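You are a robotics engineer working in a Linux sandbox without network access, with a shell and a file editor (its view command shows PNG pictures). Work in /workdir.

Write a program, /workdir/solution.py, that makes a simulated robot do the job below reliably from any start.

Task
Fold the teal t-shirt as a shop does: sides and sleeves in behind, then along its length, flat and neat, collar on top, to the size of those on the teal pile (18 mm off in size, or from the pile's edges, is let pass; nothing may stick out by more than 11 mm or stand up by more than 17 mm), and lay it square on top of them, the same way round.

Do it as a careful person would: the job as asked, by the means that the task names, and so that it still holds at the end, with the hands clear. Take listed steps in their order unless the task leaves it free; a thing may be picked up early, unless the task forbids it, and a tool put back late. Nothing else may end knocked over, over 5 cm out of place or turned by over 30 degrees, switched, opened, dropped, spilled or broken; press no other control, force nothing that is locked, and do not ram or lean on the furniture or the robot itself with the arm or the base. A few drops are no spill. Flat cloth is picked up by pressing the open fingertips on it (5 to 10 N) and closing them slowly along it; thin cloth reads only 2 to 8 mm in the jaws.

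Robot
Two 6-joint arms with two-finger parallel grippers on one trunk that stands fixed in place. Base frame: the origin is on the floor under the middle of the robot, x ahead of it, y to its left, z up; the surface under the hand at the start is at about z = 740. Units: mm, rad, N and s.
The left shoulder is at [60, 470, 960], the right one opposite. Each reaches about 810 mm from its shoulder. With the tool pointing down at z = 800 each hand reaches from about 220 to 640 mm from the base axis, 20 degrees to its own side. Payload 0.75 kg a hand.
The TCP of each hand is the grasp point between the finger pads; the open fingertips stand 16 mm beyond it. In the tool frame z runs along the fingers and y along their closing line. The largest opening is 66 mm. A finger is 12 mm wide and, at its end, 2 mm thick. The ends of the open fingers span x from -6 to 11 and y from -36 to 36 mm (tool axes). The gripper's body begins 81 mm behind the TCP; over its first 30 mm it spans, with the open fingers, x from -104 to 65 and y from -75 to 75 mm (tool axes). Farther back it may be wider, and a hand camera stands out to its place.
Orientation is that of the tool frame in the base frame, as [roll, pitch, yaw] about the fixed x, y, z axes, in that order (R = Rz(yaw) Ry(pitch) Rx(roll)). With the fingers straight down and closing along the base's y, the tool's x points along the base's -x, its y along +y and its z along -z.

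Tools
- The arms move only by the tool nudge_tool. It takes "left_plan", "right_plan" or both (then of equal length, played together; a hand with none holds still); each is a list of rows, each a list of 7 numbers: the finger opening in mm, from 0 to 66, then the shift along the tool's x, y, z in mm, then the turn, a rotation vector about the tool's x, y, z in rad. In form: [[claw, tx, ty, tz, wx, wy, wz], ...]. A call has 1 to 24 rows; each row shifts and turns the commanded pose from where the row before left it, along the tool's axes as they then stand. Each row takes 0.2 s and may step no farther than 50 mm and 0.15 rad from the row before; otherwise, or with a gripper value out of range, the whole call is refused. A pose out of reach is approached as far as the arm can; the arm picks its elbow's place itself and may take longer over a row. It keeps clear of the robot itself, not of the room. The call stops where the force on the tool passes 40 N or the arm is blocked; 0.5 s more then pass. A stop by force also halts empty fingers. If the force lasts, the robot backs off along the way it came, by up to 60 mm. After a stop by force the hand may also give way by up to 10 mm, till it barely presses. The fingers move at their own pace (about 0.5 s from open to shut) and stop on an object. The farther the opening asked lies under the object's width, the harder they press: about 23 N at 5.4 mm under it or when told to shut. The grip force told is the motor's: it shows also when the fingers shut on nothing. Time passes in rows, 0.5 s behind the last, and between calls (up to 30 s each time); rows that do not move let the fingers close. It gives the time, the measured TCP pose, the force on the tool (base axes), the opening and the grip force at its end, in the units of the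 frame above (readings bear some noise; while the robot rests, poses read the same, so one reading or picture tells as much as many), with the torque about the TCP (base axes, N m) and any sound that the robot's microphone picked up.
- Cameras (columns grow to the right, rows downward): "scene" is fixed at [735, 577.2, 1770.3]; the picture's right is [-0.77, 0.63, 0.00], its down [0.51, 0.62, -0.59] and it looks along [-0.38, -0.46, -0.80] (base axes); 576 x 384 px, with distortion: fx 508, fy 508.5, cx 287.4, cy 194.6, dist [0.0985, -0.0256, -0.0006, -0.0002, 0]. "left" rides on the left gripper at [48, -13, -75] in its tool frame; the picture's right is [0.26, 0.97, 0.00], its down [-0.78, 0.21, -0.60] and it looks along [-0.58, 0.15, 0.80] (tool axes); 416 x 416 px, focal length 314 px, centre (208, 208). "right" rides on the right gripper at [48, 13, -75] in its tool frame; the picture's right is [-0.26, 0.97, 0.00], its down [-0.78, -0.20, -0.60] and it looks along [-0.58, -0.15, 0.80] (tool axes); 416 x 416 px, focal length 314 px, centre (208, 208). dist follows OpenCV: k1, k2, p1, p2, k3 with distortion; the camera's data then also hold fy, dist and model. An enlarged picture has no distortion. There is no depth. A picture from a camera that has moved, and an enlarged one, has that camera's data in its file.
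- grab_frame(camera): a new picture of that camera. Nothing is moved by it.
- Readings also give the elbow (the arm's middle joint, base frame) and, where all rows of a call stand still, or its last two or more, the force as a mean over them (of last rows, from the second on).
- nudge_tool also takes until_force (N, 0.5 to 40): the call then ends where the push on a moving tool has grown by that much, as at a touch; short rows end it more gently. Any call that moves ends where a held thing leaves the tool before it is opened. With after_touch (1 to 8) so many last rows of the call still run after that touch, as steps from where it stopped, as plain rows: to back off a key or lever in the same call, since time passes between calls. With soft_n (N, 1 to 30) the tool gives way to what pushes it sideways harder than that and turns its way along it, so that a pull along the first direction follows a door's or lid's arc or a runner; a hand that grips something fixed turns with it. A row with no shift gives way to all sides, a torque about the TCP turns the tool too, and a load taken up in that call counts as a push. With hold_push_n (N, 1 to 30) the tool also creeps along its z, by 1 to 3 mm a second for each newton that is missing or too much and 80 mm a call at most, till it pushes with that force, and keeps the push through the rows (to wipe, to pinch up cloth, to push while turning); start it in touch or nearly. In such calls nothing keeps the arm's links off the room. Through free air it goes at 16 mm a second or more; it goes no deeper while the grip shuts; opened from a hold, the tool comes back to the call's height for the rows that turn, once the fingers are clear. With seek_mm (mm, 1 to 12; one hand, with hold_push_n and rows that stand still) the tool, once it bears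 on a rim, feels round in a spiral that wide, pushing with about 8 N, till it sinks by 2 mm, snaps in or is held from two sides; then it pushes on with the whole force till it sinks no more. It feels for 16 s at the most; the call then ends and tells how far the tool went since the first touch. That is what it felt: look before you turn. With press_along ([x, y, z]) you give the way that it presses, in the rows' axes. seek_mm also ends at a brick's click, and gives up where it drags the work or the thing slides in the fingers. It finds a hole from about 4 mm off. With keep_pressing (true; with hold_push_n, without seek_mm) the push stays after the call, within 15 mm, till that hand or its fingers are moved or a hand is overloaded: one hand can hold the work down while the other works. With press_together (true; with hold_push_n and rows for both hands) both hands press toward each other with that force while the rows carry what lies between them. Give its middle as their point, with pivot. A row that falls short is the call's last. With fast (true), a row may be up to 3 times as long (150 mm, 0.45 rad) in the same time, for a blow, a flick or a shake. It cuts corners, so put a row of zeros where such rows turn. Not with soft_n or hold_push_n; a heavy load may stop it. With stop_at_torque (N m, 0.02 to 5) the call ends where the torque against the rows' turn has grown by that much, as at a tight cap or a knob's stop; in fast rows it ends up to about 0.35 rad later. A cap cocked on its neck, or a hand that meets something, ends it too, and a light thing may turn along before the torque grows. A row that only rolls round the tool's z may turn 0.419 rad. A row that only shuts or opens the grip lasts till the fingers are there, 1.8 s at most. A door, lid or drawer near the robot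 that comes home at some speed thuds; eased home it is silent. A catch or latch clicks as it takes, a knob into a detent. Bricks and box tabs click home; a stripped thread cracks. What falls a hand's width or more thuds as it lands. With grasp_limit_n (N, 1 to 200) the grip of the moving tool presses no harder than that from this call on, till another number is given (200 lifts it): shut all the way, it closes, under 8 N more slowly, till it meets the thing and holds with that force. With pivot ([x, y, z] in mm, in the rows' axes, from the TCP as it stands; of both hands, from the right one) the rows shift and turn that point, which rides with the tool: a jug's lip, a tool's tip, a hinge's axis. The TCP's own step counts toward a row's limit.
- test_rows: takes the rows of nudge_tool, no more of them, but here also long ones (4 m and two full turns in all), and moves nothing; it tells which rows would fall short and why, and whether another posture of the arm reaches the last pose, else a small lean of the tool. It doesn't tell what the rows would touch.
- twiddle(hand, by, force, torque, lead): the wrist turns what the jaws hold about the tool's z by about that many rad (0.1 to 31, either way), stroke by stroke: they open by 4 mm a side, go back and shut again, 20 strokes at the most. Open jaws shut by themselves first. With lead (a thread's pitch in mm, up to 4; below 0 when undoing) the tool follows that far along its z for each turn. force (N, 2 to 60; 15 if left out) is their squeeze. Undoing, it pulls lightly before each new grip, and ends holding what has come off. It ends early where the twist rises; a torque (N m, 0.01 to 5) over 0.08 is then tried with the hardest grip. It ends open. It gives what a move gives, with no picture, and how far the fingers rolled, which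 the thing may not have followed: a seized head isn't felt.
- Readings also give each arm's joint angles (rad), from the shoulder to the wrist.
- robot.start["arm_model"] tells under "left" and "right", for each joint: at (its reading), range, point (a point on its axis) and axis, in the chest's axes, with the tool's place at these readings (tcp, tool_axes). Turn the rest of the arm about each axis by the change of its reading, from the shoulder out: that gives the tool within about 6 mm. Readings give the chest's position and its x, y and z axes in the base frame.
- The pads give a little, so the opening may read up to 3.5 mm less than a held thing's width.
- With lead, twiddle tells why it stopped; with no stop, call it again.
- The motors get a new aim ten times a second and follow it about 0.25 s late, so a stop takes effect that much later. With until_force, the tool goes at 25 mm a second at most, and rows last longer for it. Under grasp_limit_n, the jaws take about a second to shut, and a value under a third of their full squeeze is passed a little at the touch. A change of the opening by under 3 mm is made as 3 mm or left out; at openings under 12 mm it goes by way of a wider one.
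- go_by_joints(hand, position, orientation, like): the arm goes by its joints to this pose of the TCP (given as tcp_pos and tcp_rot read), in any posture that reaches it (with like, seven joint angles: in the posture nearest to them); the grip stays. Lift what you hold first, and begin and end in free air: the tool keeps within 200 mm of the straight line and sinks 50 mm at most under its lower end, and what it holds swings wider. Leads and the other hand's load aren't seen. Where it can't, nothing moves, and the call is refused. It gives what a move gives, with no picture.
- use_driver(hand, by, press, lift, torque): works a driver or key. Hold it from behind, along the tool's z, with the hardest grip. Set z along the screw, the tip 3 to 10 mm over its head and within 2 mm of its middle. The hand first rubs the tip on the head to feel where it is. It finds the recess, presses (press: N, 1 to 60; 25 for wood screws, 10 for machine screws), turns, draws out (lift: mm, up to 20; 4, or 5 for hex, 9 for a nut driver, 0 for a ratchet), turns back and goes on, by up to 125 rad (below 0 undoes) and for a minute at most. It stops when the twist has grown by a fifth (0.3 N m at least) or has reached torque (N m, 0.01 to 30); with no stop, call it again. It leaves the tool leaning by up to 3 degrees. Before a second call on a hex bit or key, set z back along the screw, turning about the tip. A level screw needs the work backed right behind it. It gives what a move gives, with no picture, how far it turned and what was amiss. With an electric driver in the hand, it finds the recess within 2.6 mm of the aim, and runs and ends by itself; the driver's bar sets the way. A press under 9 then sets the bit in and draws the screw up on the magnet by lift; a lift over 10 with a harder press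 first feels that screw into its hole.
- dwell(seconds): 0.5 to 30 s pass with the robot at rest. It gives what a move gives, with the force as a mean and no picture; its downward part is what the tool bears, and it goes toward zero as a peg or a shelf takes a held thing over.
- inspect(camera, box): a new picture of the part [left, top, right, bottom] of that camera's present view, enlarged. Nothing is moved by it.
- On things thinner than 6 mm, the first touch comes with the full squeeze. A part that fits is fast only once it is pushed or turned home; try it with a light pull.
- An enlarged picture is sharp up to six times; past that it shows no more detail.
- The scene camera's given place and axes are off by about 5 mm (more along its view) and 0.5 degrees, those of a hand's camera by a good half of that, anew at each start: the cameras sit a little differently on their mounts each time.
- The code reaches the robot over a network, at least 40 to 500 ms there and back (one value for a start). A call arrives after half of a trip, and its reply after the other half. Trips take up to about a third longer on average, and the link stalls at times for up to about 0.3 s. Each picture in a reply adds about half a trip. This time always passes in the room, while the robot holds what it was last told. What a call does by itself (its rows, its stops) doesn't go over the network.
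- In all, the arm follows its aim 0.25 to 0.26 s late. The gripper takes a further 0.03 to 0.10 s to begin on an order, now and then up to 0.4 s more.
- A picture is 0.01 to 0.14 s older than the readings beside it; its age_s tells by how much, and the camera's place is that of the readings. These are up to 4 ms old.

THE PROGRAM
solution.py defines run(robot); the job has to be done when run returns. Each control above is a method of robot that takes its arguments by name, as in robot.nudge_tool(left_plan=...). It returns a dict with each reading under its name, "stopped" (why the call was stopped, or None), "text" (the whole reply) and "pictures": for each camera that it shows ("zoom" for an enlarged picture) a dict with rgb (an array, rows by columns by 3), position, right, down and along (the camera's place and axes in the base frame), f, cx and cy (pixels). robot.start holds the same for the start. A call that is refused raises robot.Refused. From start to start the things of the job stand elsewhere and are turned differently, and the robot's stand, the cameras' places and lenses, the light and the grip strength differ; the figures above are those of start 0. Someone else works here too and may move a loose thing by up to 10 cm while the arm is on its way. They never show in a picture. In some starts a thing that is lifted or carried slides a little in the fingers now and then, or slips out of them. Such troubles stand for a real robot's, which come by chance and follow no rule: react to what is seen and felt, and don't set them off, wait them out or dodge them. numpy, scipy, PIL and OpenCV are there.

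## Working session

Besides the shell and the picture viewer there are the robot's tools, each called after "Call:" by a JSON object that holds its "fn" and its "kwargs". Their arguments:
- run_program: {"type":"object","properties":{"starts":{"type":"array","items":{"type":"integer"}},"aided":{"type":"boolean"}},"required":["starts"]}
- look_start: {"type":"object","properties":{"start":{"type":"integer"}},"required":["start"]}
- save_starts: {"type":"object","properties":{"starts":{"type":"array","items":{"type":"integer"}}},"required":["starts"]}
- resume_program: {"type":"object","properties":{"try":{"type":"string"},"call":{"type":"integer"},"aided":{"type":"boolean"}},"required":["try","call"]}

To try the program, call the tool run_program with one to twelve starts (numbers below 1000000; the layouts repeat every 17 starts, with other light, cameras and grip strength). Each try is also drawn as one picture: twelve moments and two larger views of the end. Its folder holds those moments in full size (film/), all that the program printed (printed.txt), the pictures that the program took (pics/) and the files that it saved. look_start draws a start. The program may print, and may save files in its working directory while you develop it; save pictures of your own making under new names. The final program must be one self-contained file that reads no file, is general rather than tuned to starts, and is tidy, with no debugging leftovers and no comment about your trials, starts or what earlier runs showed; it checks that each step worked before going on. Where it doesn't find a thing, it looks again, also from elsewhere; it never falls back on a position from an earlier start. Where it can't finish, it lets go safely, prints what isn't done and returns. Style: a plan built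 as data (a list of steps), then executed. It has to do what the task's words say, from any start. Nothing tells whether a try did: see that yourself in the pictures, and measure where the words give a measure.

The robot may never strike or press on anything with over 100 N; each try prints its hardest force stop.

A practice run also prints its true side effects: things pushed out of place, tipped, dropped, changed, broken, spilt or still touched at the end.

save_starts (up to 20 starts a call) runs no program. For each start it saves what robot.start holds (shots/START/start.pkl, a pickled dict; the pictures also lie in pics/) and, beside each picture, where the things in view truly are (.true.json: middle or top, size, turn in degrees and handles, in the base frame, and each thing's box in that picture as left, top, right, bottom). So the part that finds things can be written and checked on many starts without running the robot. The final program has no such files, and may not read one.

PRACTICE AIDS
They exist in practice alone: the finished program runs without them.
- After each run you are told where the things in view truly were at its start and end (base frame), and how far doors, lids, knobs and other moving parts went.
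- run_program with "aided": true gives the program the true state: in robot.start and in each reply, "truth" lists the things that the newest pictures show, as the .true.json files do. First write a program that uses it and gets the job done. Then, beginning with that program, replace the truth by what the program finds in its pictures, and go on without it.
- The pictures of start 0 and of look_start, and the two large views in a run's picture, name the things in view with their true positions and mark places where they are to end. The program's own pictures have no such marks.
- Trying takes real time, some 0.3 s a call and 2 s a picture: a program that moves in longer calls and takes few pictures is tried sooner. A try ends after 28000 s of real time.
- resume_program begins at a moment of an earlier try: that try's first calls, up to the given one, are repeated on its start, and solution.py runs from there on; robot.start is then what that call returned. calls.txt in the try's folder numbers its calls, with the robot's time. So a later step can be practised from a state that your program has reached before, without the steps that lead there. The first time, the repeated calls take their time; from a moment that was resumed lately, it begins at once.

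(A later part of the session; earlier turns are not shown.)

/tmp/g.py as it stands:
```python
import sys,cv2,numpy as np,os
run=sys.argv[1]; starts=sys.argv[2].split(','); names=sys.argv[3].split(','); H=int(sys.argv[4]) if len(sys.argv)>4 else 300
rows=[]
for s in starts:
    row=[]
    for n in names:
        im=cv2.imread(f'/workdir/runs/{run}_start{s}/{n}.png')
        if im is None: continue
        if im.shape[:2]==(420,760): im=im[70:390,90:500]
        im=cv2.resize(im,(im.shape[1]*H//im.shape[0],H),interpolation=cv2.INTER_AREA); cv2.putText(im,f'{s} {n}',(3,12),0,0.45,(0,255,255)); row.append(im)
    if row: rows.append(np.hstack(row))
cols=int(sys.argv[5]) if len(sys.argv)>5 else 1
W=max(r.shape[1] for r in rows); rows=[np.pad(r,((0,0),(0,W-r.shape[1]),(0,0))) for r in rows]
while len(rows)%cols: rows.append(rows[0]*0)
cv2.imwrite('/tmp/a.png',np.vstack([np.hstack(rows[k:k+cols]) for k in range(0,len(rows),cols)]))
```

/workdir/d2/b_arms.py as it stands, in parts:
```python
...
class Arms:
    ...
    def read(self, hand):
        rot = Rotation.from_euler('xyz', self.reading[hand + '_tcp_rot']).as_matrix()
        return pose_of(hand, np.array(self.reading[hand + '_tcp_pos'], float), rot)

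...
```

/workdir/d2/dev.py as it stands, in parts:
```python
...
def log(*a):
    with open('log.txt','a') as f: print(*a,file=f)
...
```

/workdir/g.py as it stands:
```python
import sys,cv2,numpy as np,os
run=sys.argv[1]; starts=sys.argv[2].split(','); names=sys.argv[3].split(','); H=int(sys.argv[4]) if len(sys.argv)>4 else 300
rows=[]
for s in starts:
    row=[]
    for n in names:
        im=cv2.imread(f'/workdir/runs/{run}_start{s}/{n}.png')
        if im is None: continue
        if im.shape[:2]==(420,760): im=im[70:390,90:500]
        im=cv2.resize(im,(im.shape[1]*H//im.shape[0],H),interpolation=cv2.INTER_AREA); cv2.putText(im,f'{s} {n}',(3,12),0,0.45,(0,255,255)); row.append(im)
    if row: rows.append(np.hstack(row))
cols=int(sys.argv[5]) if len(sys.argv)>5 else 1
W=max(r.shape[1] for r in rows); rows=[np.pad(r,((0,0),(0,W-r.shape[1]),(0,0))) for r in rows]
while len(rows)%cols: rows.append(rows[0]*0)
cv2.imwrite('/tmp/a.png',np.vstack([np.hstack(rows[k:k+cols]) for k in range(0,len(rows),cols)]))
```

View /tmp/a.png

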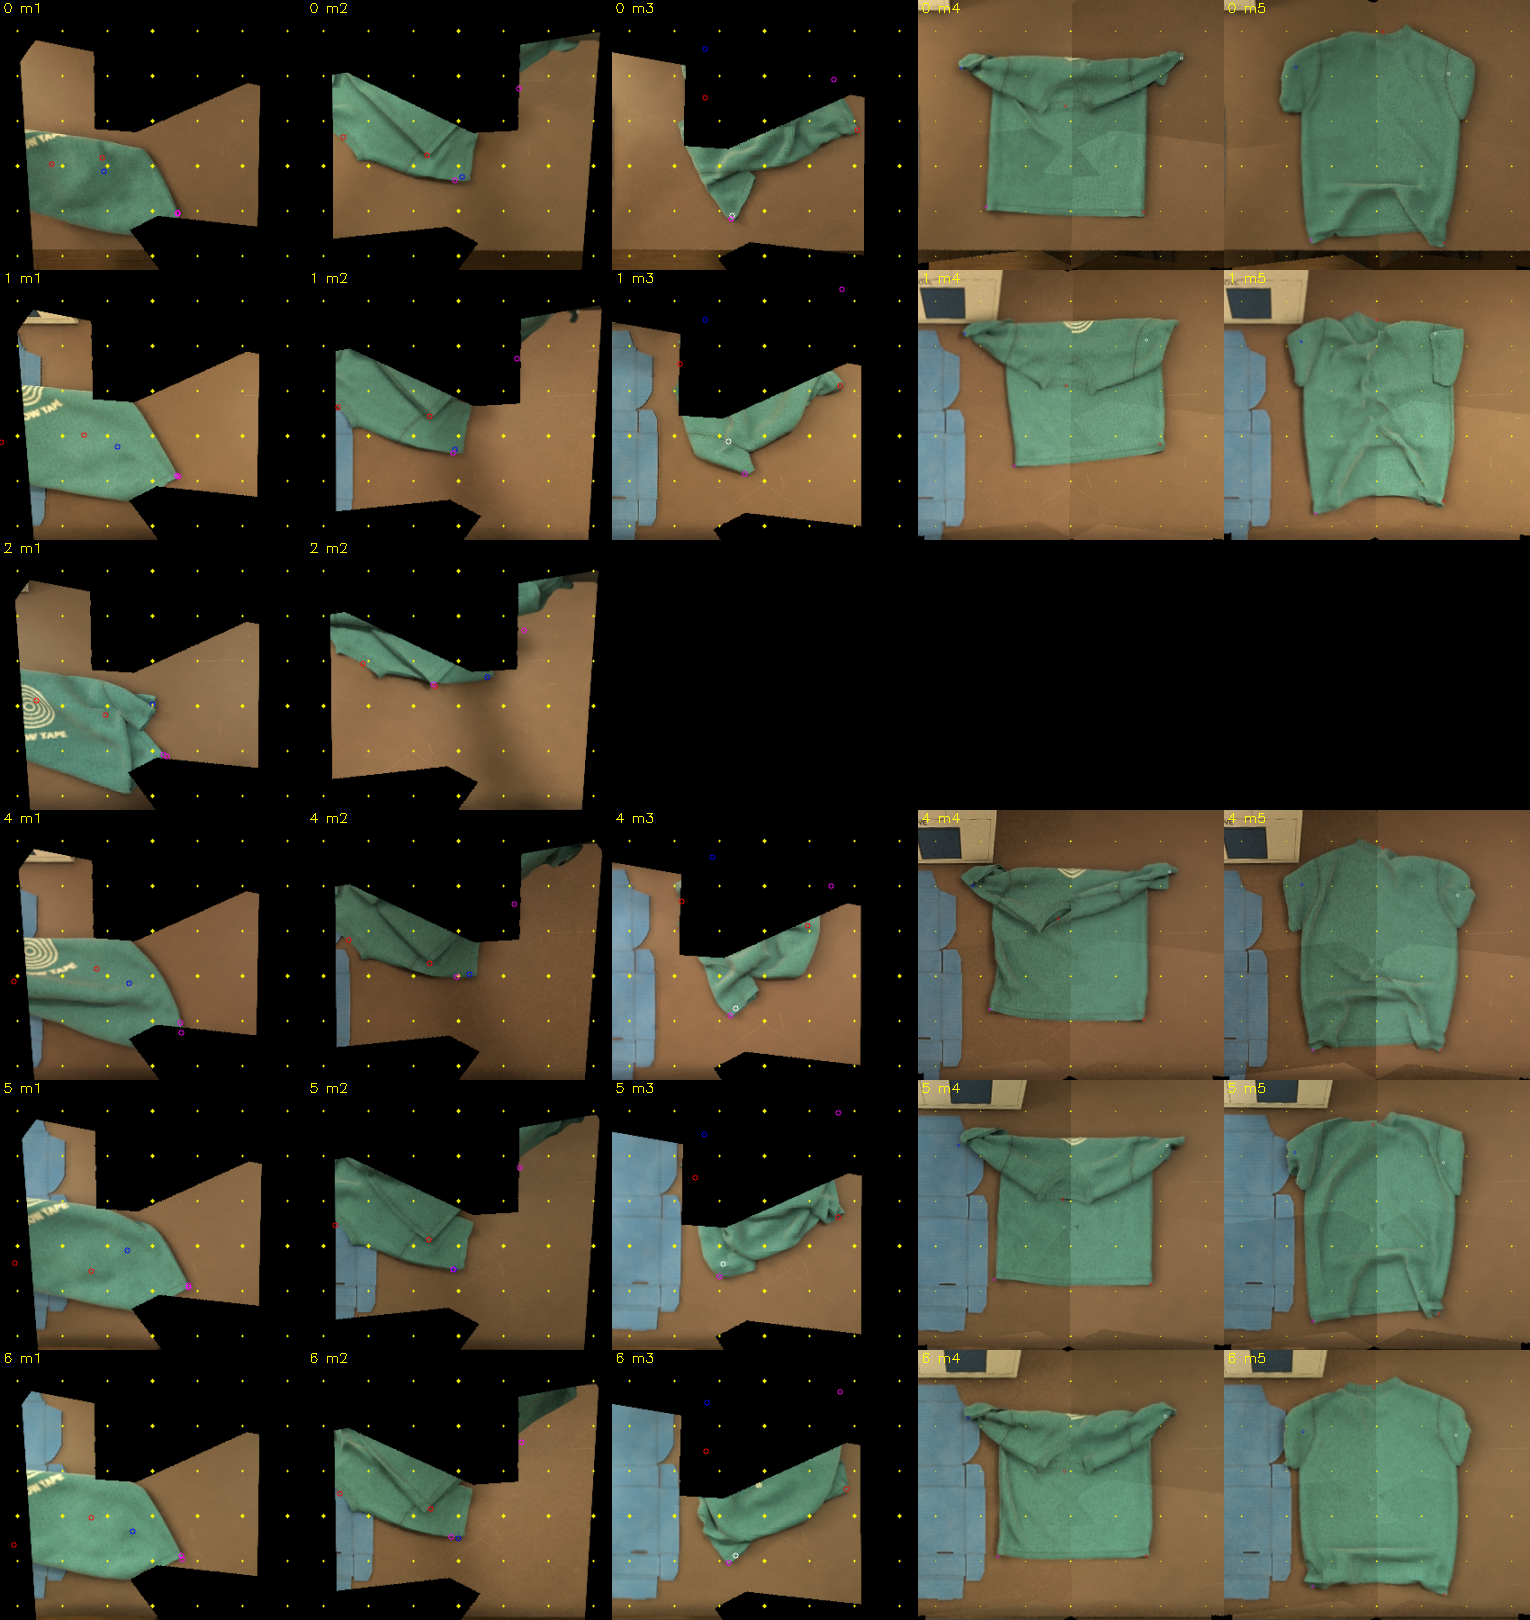

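```bash
cd /workdir; python3 g.py 012 7,9,11,13,15,16 m3,m4,m5,f0,f1,g0 230 2>/dev/null; cp /tmp/a.png /tmp/b.png; python3 g.py 012 0,1,4,5,6 f0a,f0,f1a,f1,g0 230 2>/dev/null; for s in 0 1 4 5 6 7 9 11 13 15 16; do echo $s $(grep -h "HEM\|TEMPLATE" runs/012_start$s/log.txt | sed 's/array//g'); done
```

```text
0 HEM {'left': ([304.33333333, 184. ]), 'right': ([ 291.14285714, -161.14285714])} 345.39481828606836 TEMPLATE [([ 1., -149.]), ([ -1., 149.]), ([383., 192.]), ([ 376., -149.]), ([466., -0.])]
1 HEM {'left': ([334.33333333, 120. ]), 'right': ([ 371.33333333, -205.11111111])} 327.20977150430764 TEMPLATE [([ 12., -142.]), ([-12., 142.]), ([371., 169.]), ([ 384., -130.]), ([416., -0.])]
4 HEM {'left': ([325.71428571, 177.14285714]), 'right': ([ 306. , -159.75])} 337.4691841562752 TEMPLATE [([ 5., -142.]), ([ -5., 142.]), ([362., 177.]), ([ 350., -169.]), ([451., 0.])]
5 HEM {'left': ([329.14285714, 163.14285714]), 'right': ([ 316.33333333, -178. ])} 341.383263912891 TEMPLATE [([ 5., -140.]), ([ -5., 140.]), ([369., 175.]), ([ 341., -155.]), ([428., -0.])]
6 HEM {'left': ([316.33333333, 160. ]), 'right': ([ 313.71428571, -171.14285714])} 331.1532141579869 TEMPLATE [([ -12., -146.]), ([ 12., 146.]), ([357., 159.]), ([ 341., -180.]), ([451., -0.])]
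7 HEM {'left': ([339.14285714, 185.14285714]), 'right': ([ 309.71428571, -149.14285714])} 335.57857439329575 TEMPLATE [([ 4., -135.]), ([ -4., 135.]), ([364., 154.]), ([ 314., -158.]), ([442., 0.])]
9 HEM {'left': ([390.33333333, 142. ]), 'right': ([ 378.5 , -196.25])} 338.4569252915026 TEMPLATE [([ -8., -133.]), ([ 8., 133.]), ([338., 165.]), ([ 304., -165.]), ([436., 0.])]
11 HEM {'left': ([364.33333333, 132. ]), 'right': ([ 360. , -204.25])} 336.27792118689234 TEMPLATE [([ 11., -153.]), ([-11., 153.]), ([374., 140.]), ([ 361., -169.]), ([423., -0.])]
13 HEM {'left': ([306.33333333, 182. ]), 'right': ([ 284.33333333, -162. ])} 344.70277051396033 TEMPLATE [([ -0., -142.]), ([ 0., 142.]), ([372., 169.]), ([ 320., -157.]), ([443., -0.])]
15 HEM {'left': ([316.33333333, 166. ]), 'right': ([ 311.14285714, -169.14285714])} 335.183048105004 TEMPLATE [([ 7., -140.]), ([ -7., 140.]), ([362., 180.]), ([ 333., -171.]), ([444., 0.])]
16 HEM {'left': ([343.14285714, 151.14285714]), 'right': ([ 334. , -182.25])} 333.51819894964086 TEMPLATE [([ 5., -151.]), ([ -5., 151.]), ([345., 166.]), ([ 326., -174.]), ([446., 0.])]
```

View /tmp/b.png

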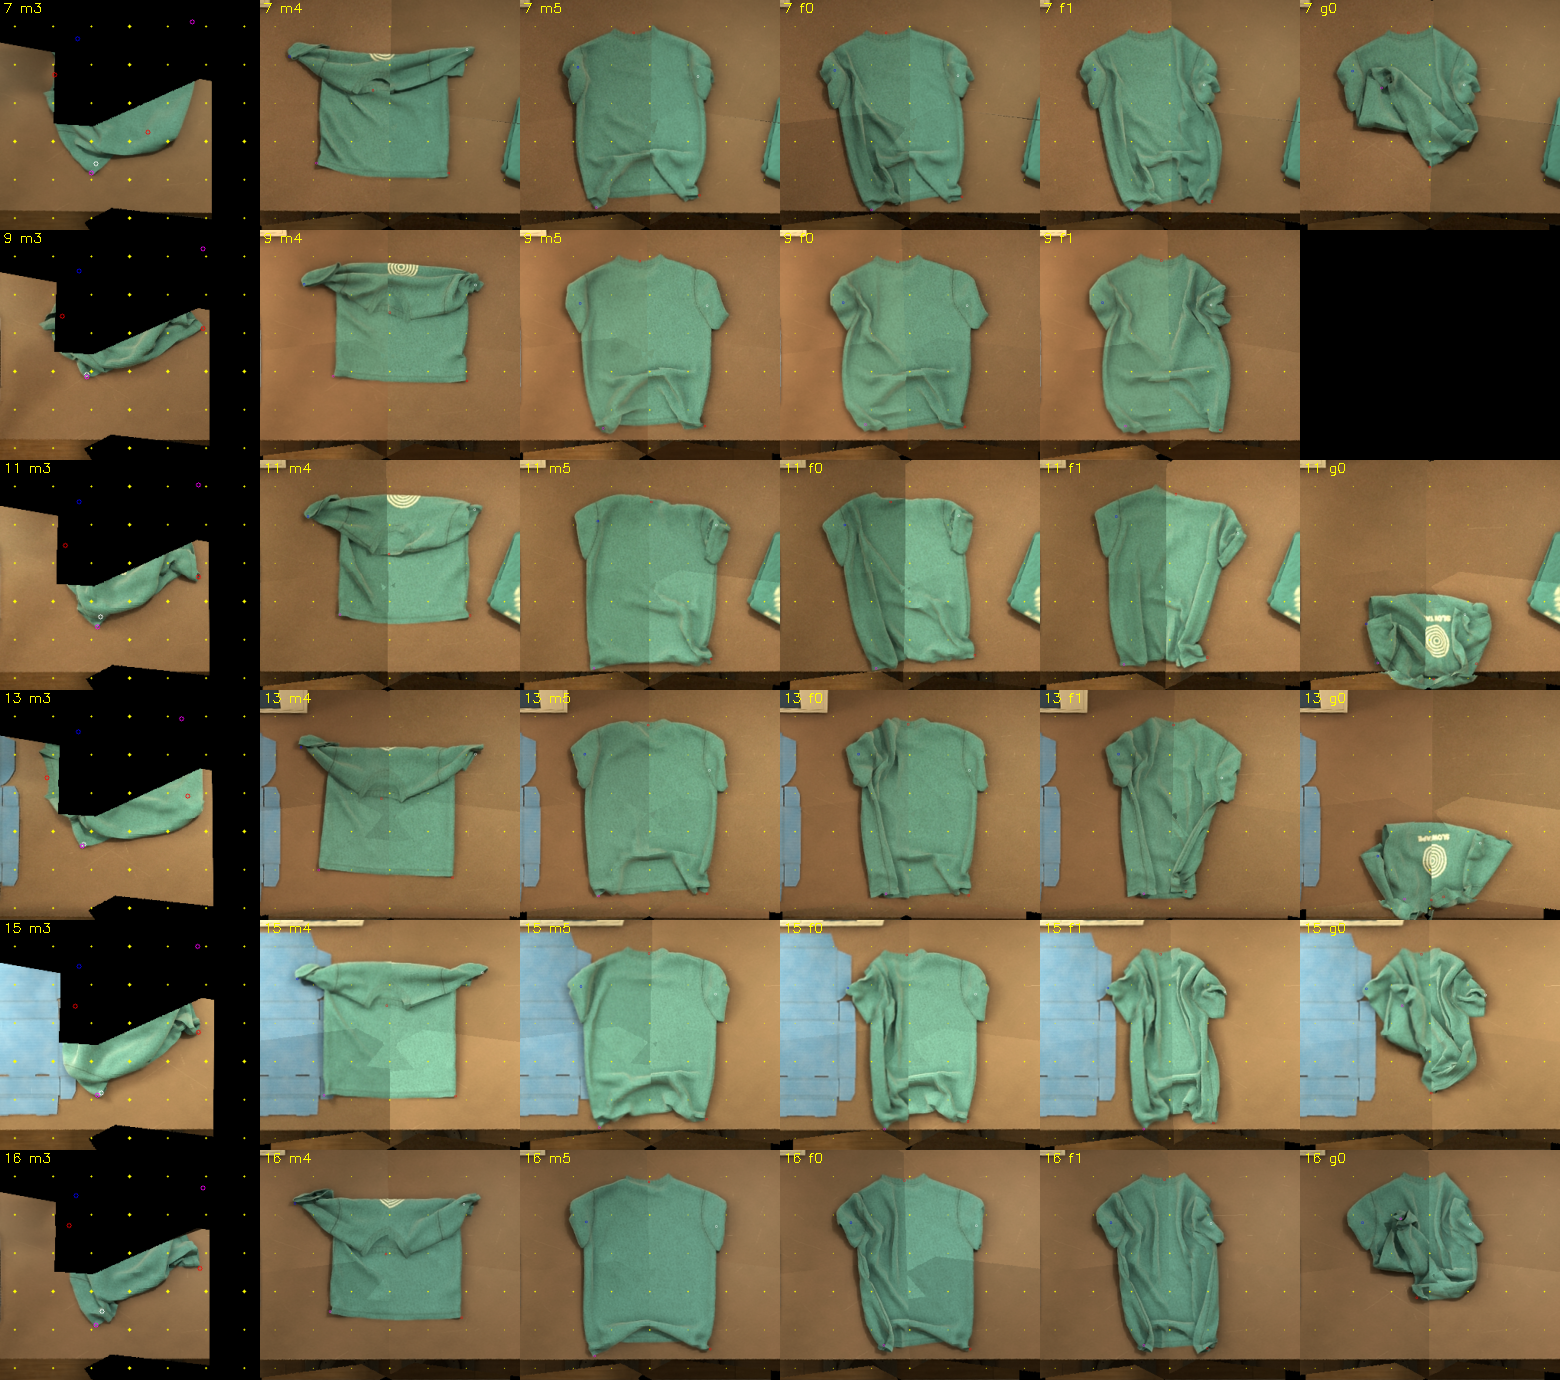

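View /tmp/a.png

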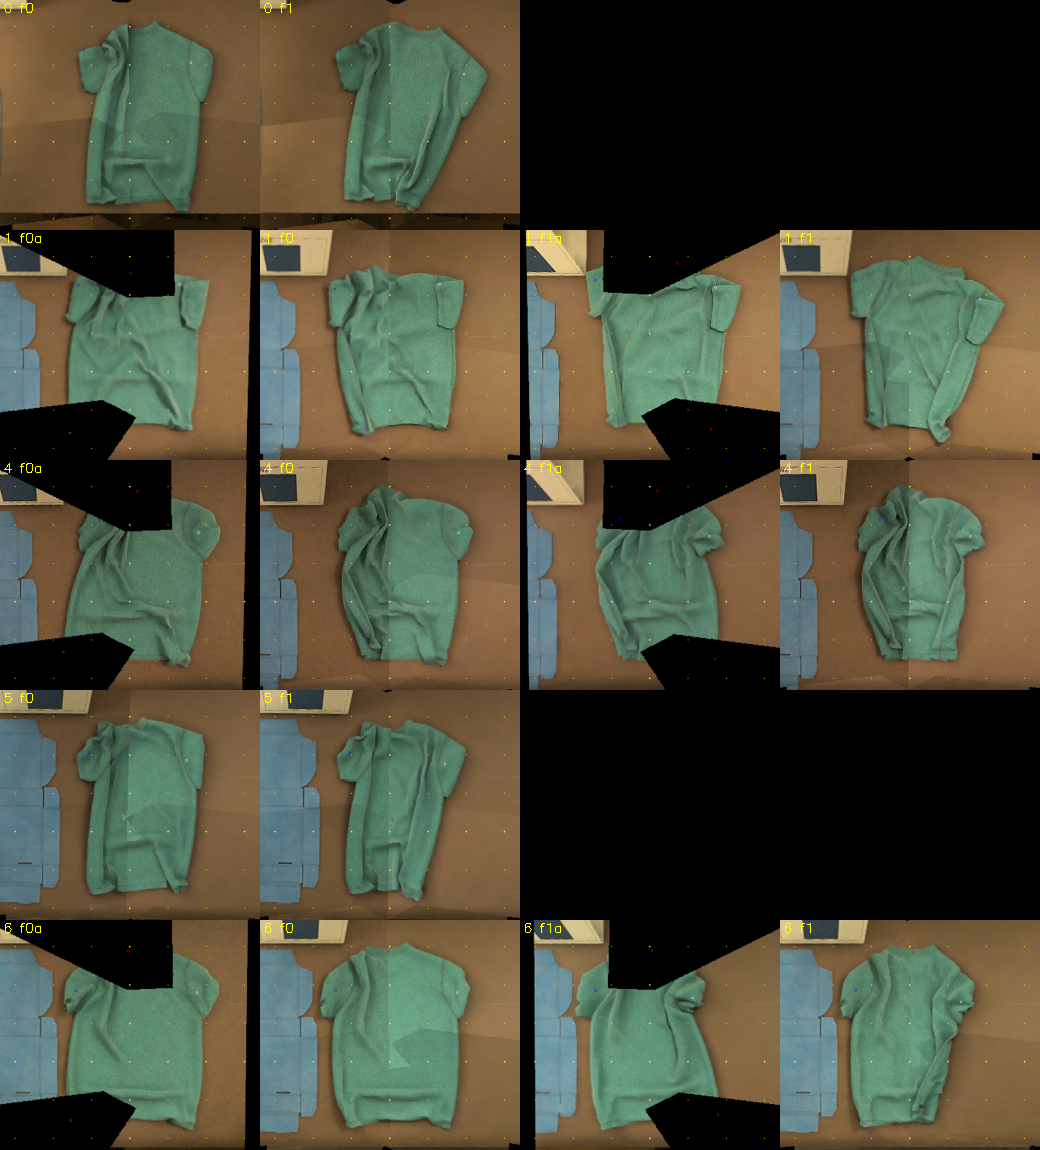

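```bash
cd /workdir; cat > gaps.py <<'E'
import sys,re
for s in sys.argv[2].split(','):
    L=open(f'runs/{sys.argv[1]}_start{s}/log.txt').read().split('\n'); out=[]
    for i,l in enumerate(L):
        if 'pinch miss' in l:
            m=re.search(r't ([\d.]+) .*\| (\w) \[(.*?)\].*F \[.*, (.*?)\] gap ([\d.]+)',L[i-1]); t0=float(L[i-2].split()[1])
            nx=[re.findall(r'\| %s .*? gap ([\d.]+)'%m[2],x) for x in L[i+1:i+9] if x.startswith(' t')]; nx=[x[0] for x in nx if x]
            out.append(f"{m[2]}{m[5]}>{nx[0] if nx else ''}({float(m[1])-t0:.0f}s,{float(m[4]):.0f}N)")
    print(s,*out)
E
python3 gaps.py 012 0,1,2,4,5,6,7,9,11,13,15,16; python3 - <<'E'
import cv2,numpy as np
ims=[cv2.imread(f'/workdir/runs/012_start{s}/m4.png')[60:330,60:620] for s in (0,6,7,11,13,16)]
cv2.imwrite('/tmp/a.png',np.vstack([np.hstack(ims[:3]),np.hstack(ims[3:])]))
E
```

```text
0 l3.1>2.9(3s,10N) r3.1>2.9(3s,8N) l8.6>3.4(7s,8N) r8.1>3.9(8s,7N) l5.7>3.4(8s,8N) r5.5>3.4(8s,9N) r4.2>3.9(2s,9N) l7.3>3.1(3s,3N) l3.1>3.1(3s,8N) r21.6>0.0(2s,4N) l4.7>(2s,9N)
1 l3.1>3.1(3s,9N) r5.0>3.1(8s,9N) l5.6>3.4(8s,8N) r6.2>5.6(8s,7N) l4.0>3.7(4s,7N) r3.7>3.4(4s,9N) l13.9>1.9(3s,6N) l2.2>2.2(3s,10N) r7.4>3.1(3s,7N) r4.3>3.7(8s,8N) l4.7>(3s,9N)
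2 l2.9>2.9(3s,6N) r6.0>3.4(8s,8N) l6.0>5.8(3s,6N)
4 l2.9>2.8(4s,8N) r2.8>2.5(4s,8N) l6.2>3.1(8s,9N) r3.4>3.4(4s,9N) l6.1>2.5(8s,7N) r5.8>3.4(8s,8N) l14.4>4.8(2s,8N) l3.0>2.9(3s,9N) r7.2>2.6(3s,8N) r2.4>2.2(2s,9N) l6.0>2.8(3s,8N) r3.8>3.5(3s,7N)
5 l2.9>2.9(3s,8N) r2.4>2.4(4s,8N) l5.5>3.4(8s,9N) r3.6>3.4(3s,9N) l4.3>3.8(4s,10N) r4.3>4.1(8s,8N) r27.8>2.9(1s,6N) l7.2>3.6(2s,6N) l2.2>2.2(3s,9N) r12.5>2.9(2s,8N) l2.9>(2s,8N)
6 l3.1>3.1(4s,6N) r2.3>2.3(3s,8N) l7.0>3.1(8s,9N) r2.9>2.8(4s,9N) l3.4>3.2(3s,10N) r5.6>3.2(8s,8N) l14.3>2.9(2s,10N) l3.6>3.4(2s,9N) r14.3>2.6(2s,6N) r5.8>3.4(8s,9N) l2.9>(3s,7N)
7 l3.8>3.8(4s,7N) r3.5>3.2(3s,6N) l7.8>3.2(8s,10N) r3.5>3.5(3s,10N) l3.5>3.2(4s,6N) r6.1>3.2(8s,8N) r33.9>3.8(1s,6N) l13.3>3.2(2s,8N) l2.0>2.0(2s,8N) r19.1>3.2(2s,10N) l3.5>3.5(2s,8N) r0.0>0.0(1s,15N) r3.5>3.5(4s,8N)
9 l2.6>2.6(3s,6N) r2.6>2.4(4s,6N) l3.5>3.3(4s,9N) r6.6>3.5(8s,9N) l5.9>3.1(8s,8N) r7.7>3.1(8s,8N) l21.3>3.5(2s,6N) l3.3>3.3(3s,9N) r13.2>4.2(3s,8N) r4.4>4.0(3s,7N) l4.0>(3s,8N)
11 l4.0>4.0(3s,8N) r3.3>3.3(8s,8N) l5.6>3.3(8s,8N) r4.0>4.0(4s,6N) l3.3>3.3(3s,8N) r6.6>3.0(7s,8N) r28.1>3.0(1s,9N) l14.2>3.3(2s,6N) l3.3>3.3(3s,10N) r7.6>3.3(2s,6N) l2.0>2.0(2s,8N) r7.9>4.3(2s,8N) r7.6>4.0(8s,8N)
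13 l2.8>2.8(5s,11N) r2.5>2.4(8s,9N) l3.7>3.6(3s,10N) r2.9>2.8(3s,9N) l3.0>2.9(3s,10N) r7.0>3.0(8s,8N) l13.4>3.5(2s,9N) l1.9>1.8(2s,10N) r14.3>2.4(2s,7N) r2.6>2.5(3s,9N) l2.5>2.5(2s,7N) r4.1>4.1(2s,9N) r3.2>3.1(3s,8N)
15 l2.7>2.7(4s,9N) r2.9>2.7(3s,7N) l6.4>3.1(8s,8N) r4.2>4.1(4s,10N) l6.9>3.4(8s,9N) r3.1>3.1(4s,10N) r34.0>3.4(1s,6N) l11.9>3.1(2s,8N) l28.1>2.2(1s,11N) r7.4>2.9(2s,9N) l4.8>4.8(2s,10N) r0.0>0.0(1s,11N) r6.4>3.4(8s,8N)
16 l3.2>3.0(8s,8N) r2.4>2.2(4s,6N) l3.2>3.2(4s,8N) r3.2>3.2(3s,10N) l5.6>2.8(8s,8N) r6.0>3.2(8s,8N) l19.2>4.0(2s,9N) l4.4>4.4(3s,10N) r12.2>4.0(2s,9N) r3.2>2.0(3s,10N) l1.6>1.6(2s,8N) r0.0>0.0(1s,14N) r6.4>3.2(8s,7N)
```

View /tmp/a.png

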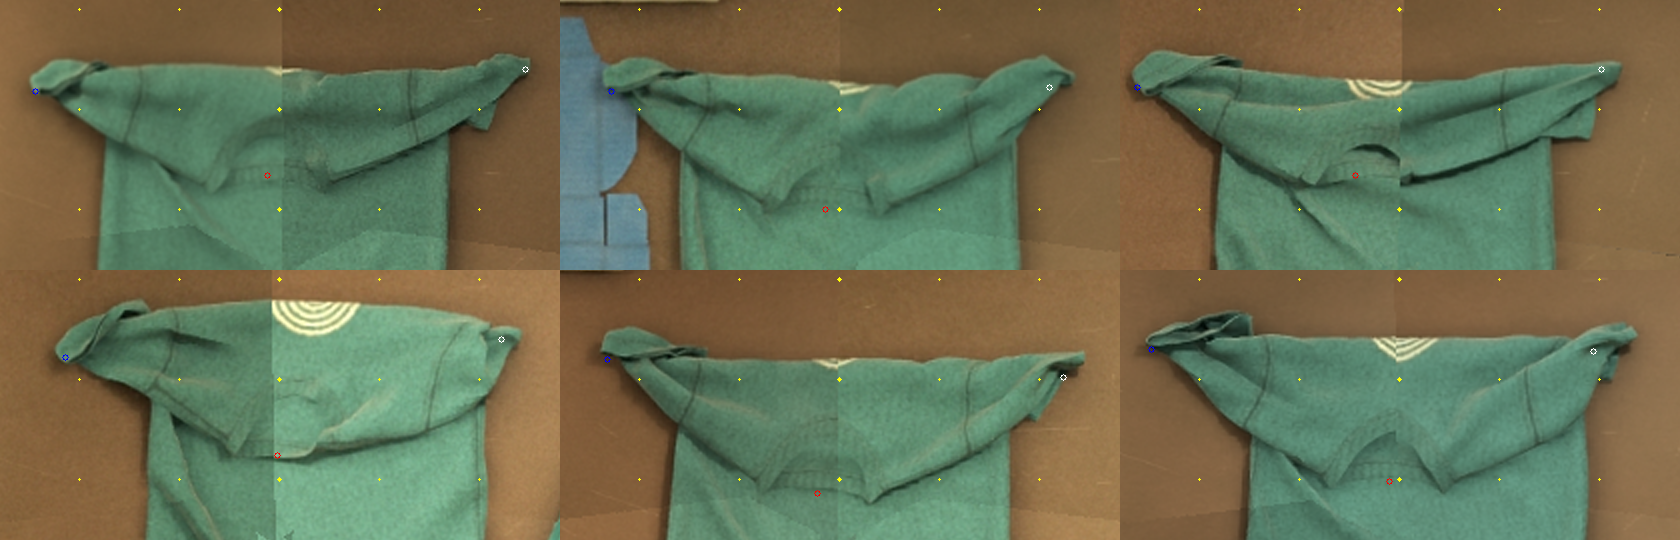

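```bash
cd /workdir; python3 - <<'E'
import cv2,numpy as np,glob
rows=[]
for s in (11,13):
    fs=sorted(glob.glob(f'runs/012_start{s}/pics/*scene.png'))[-4:]
    ims=[cv2.resize(cv2.imread(f)[0:300,0:400],(400,300)) for f in fs[:3]]+[cv2.resize(cv2.imread(f'runs/012_start{s}/g1.png'),(300,300))]
    rows.append(np.hstack(ims))
cv2.imwrite('/tmp/a.png',np.vstack(rows))
E
tail -22 runs/012_start13/log.txt | sed 's/\[ */[/g; s/  */ /g' | grep -v view| sed "s/'centre.*'top_z/top/" | cut -c1-220
```

```text
 TRUTH {top': 790.0, 'own_corners': [[229.0, -36.0, 753.0], [223.0, 65.0, 751.0], [335.0, 136.0, 764.0], [370.0, -132.0, 784.0]], 'lies_open': 0.37, 'neck': [222.0, -4.0, 772.0]}
PACKET -52.41740708130866 184.65502815389888 (array([325.93231201, -26.14152527]), array([-0.33282012, 0.94299033]), 380.9681396484375, 264.2591857910156)
 t 280.0 | l [372. 295. 1117.] [0.13 -1.1 1.16] err [22. 8. -6.] F [2.6, -0.5, 0.9] gap 66.0
TAKE right [393. 2.] [-0.03 1. ] 0
 t 285.4 | r [419. -8. 842.] [-0. 0.03 1.57] err [26. -10. -4.] F [-3.6, -3.8, 0.6] gap 40.0
 t 286.8 | r [422. -4. 770.] [0.01 0.04 1.57] err [29. -5. 0.] F [-0.3, -1.1, 1.5] gap 40.0
 t 289.7 | r [393. 7. 759.] [0.01 0. 1.61] err [29. -1. 2.] F [-1.9, -2.8, 7.6] gap 3.2
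 pinch miss [0.45 5.04 3.48 0.01 0. 0.01]
 t 292.4 | r [287. -15. 1041.] [-0.01 0.01 1.61] err [24. -13. -15.] F [-0.2, 0.5, -2.0] gap 3.1
 TRUTH {top': 1039.0, 'own_corners': [[221.0, -11.0, 828.0], [297.0, -6.0, 785.0], [321.0, 57.0, 779.0], [337.0, -67.0, 747.0]], 'lies_open': 0.14, 'neck': [206.0, 19.0, 852.0]}
 t 297.9 | r [528. -527. 1058.] [0.14 0.01 -1.32] err [8. -18. -22.] F [-3.0, 0.4, -2.0] gap 3.1
 t 299.4 | r [582. -634. 1057.] [0.16 0.01 -1.93] err [8. -19. -29.] F [-4.6, 1.4, -3.2] gap 3.1
 TRUTH {top': 1056.0, 'own_corners': [[641.0, -656.0, 841.0], [557.0, -619.0, 794.0], [525.0, -681.0, 788.0], [541.0, -520.0, 785.0]], 'lies_open': 0.15, 'neck': [651.0, -690.0, 866.0]}
 t 302.7 | r [383. -546. 802.] [0.03 0.05 -1.95] err [19. -6. -16.] F [3.7, -1.4, 7.0] gap 3.1
 t 303.5 | r [361. -538. 805.] [0.01 0.05 -1.94] err [15. -5. -22.] F [3.5, -2.1, 0.4] gap 3.1
 t 305.1 | r [357. -535. 804.] [-0. 0.06 -1.94] err [12. -3. -23.] F [-0.5, -0.6, 0.7] gap 43.9
 t 306.4 | r [355. -538. 929.] [-0.01 0.06 -1.93] err [10. -5. -28.] F [0.4, 0.1, -0.7] gap 44.0
 t 308.8 | r [461. -638. 1134.] [0.18 0.75 -1.35] err [7. -21. -27.] F [-3.0, 2.9, -2.5] gap 66.0
 TRUTH {top': 845.0, 'own_corners': [[541.0, -619.0, 805.0], [505.0, -580.0, 783.0], [491.0, -656.0, 782.0], [516.0, -506.0, 786.0]], 'lies_open': 0.21, 'neck': [511.0, -647.0, 833.0]}
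```

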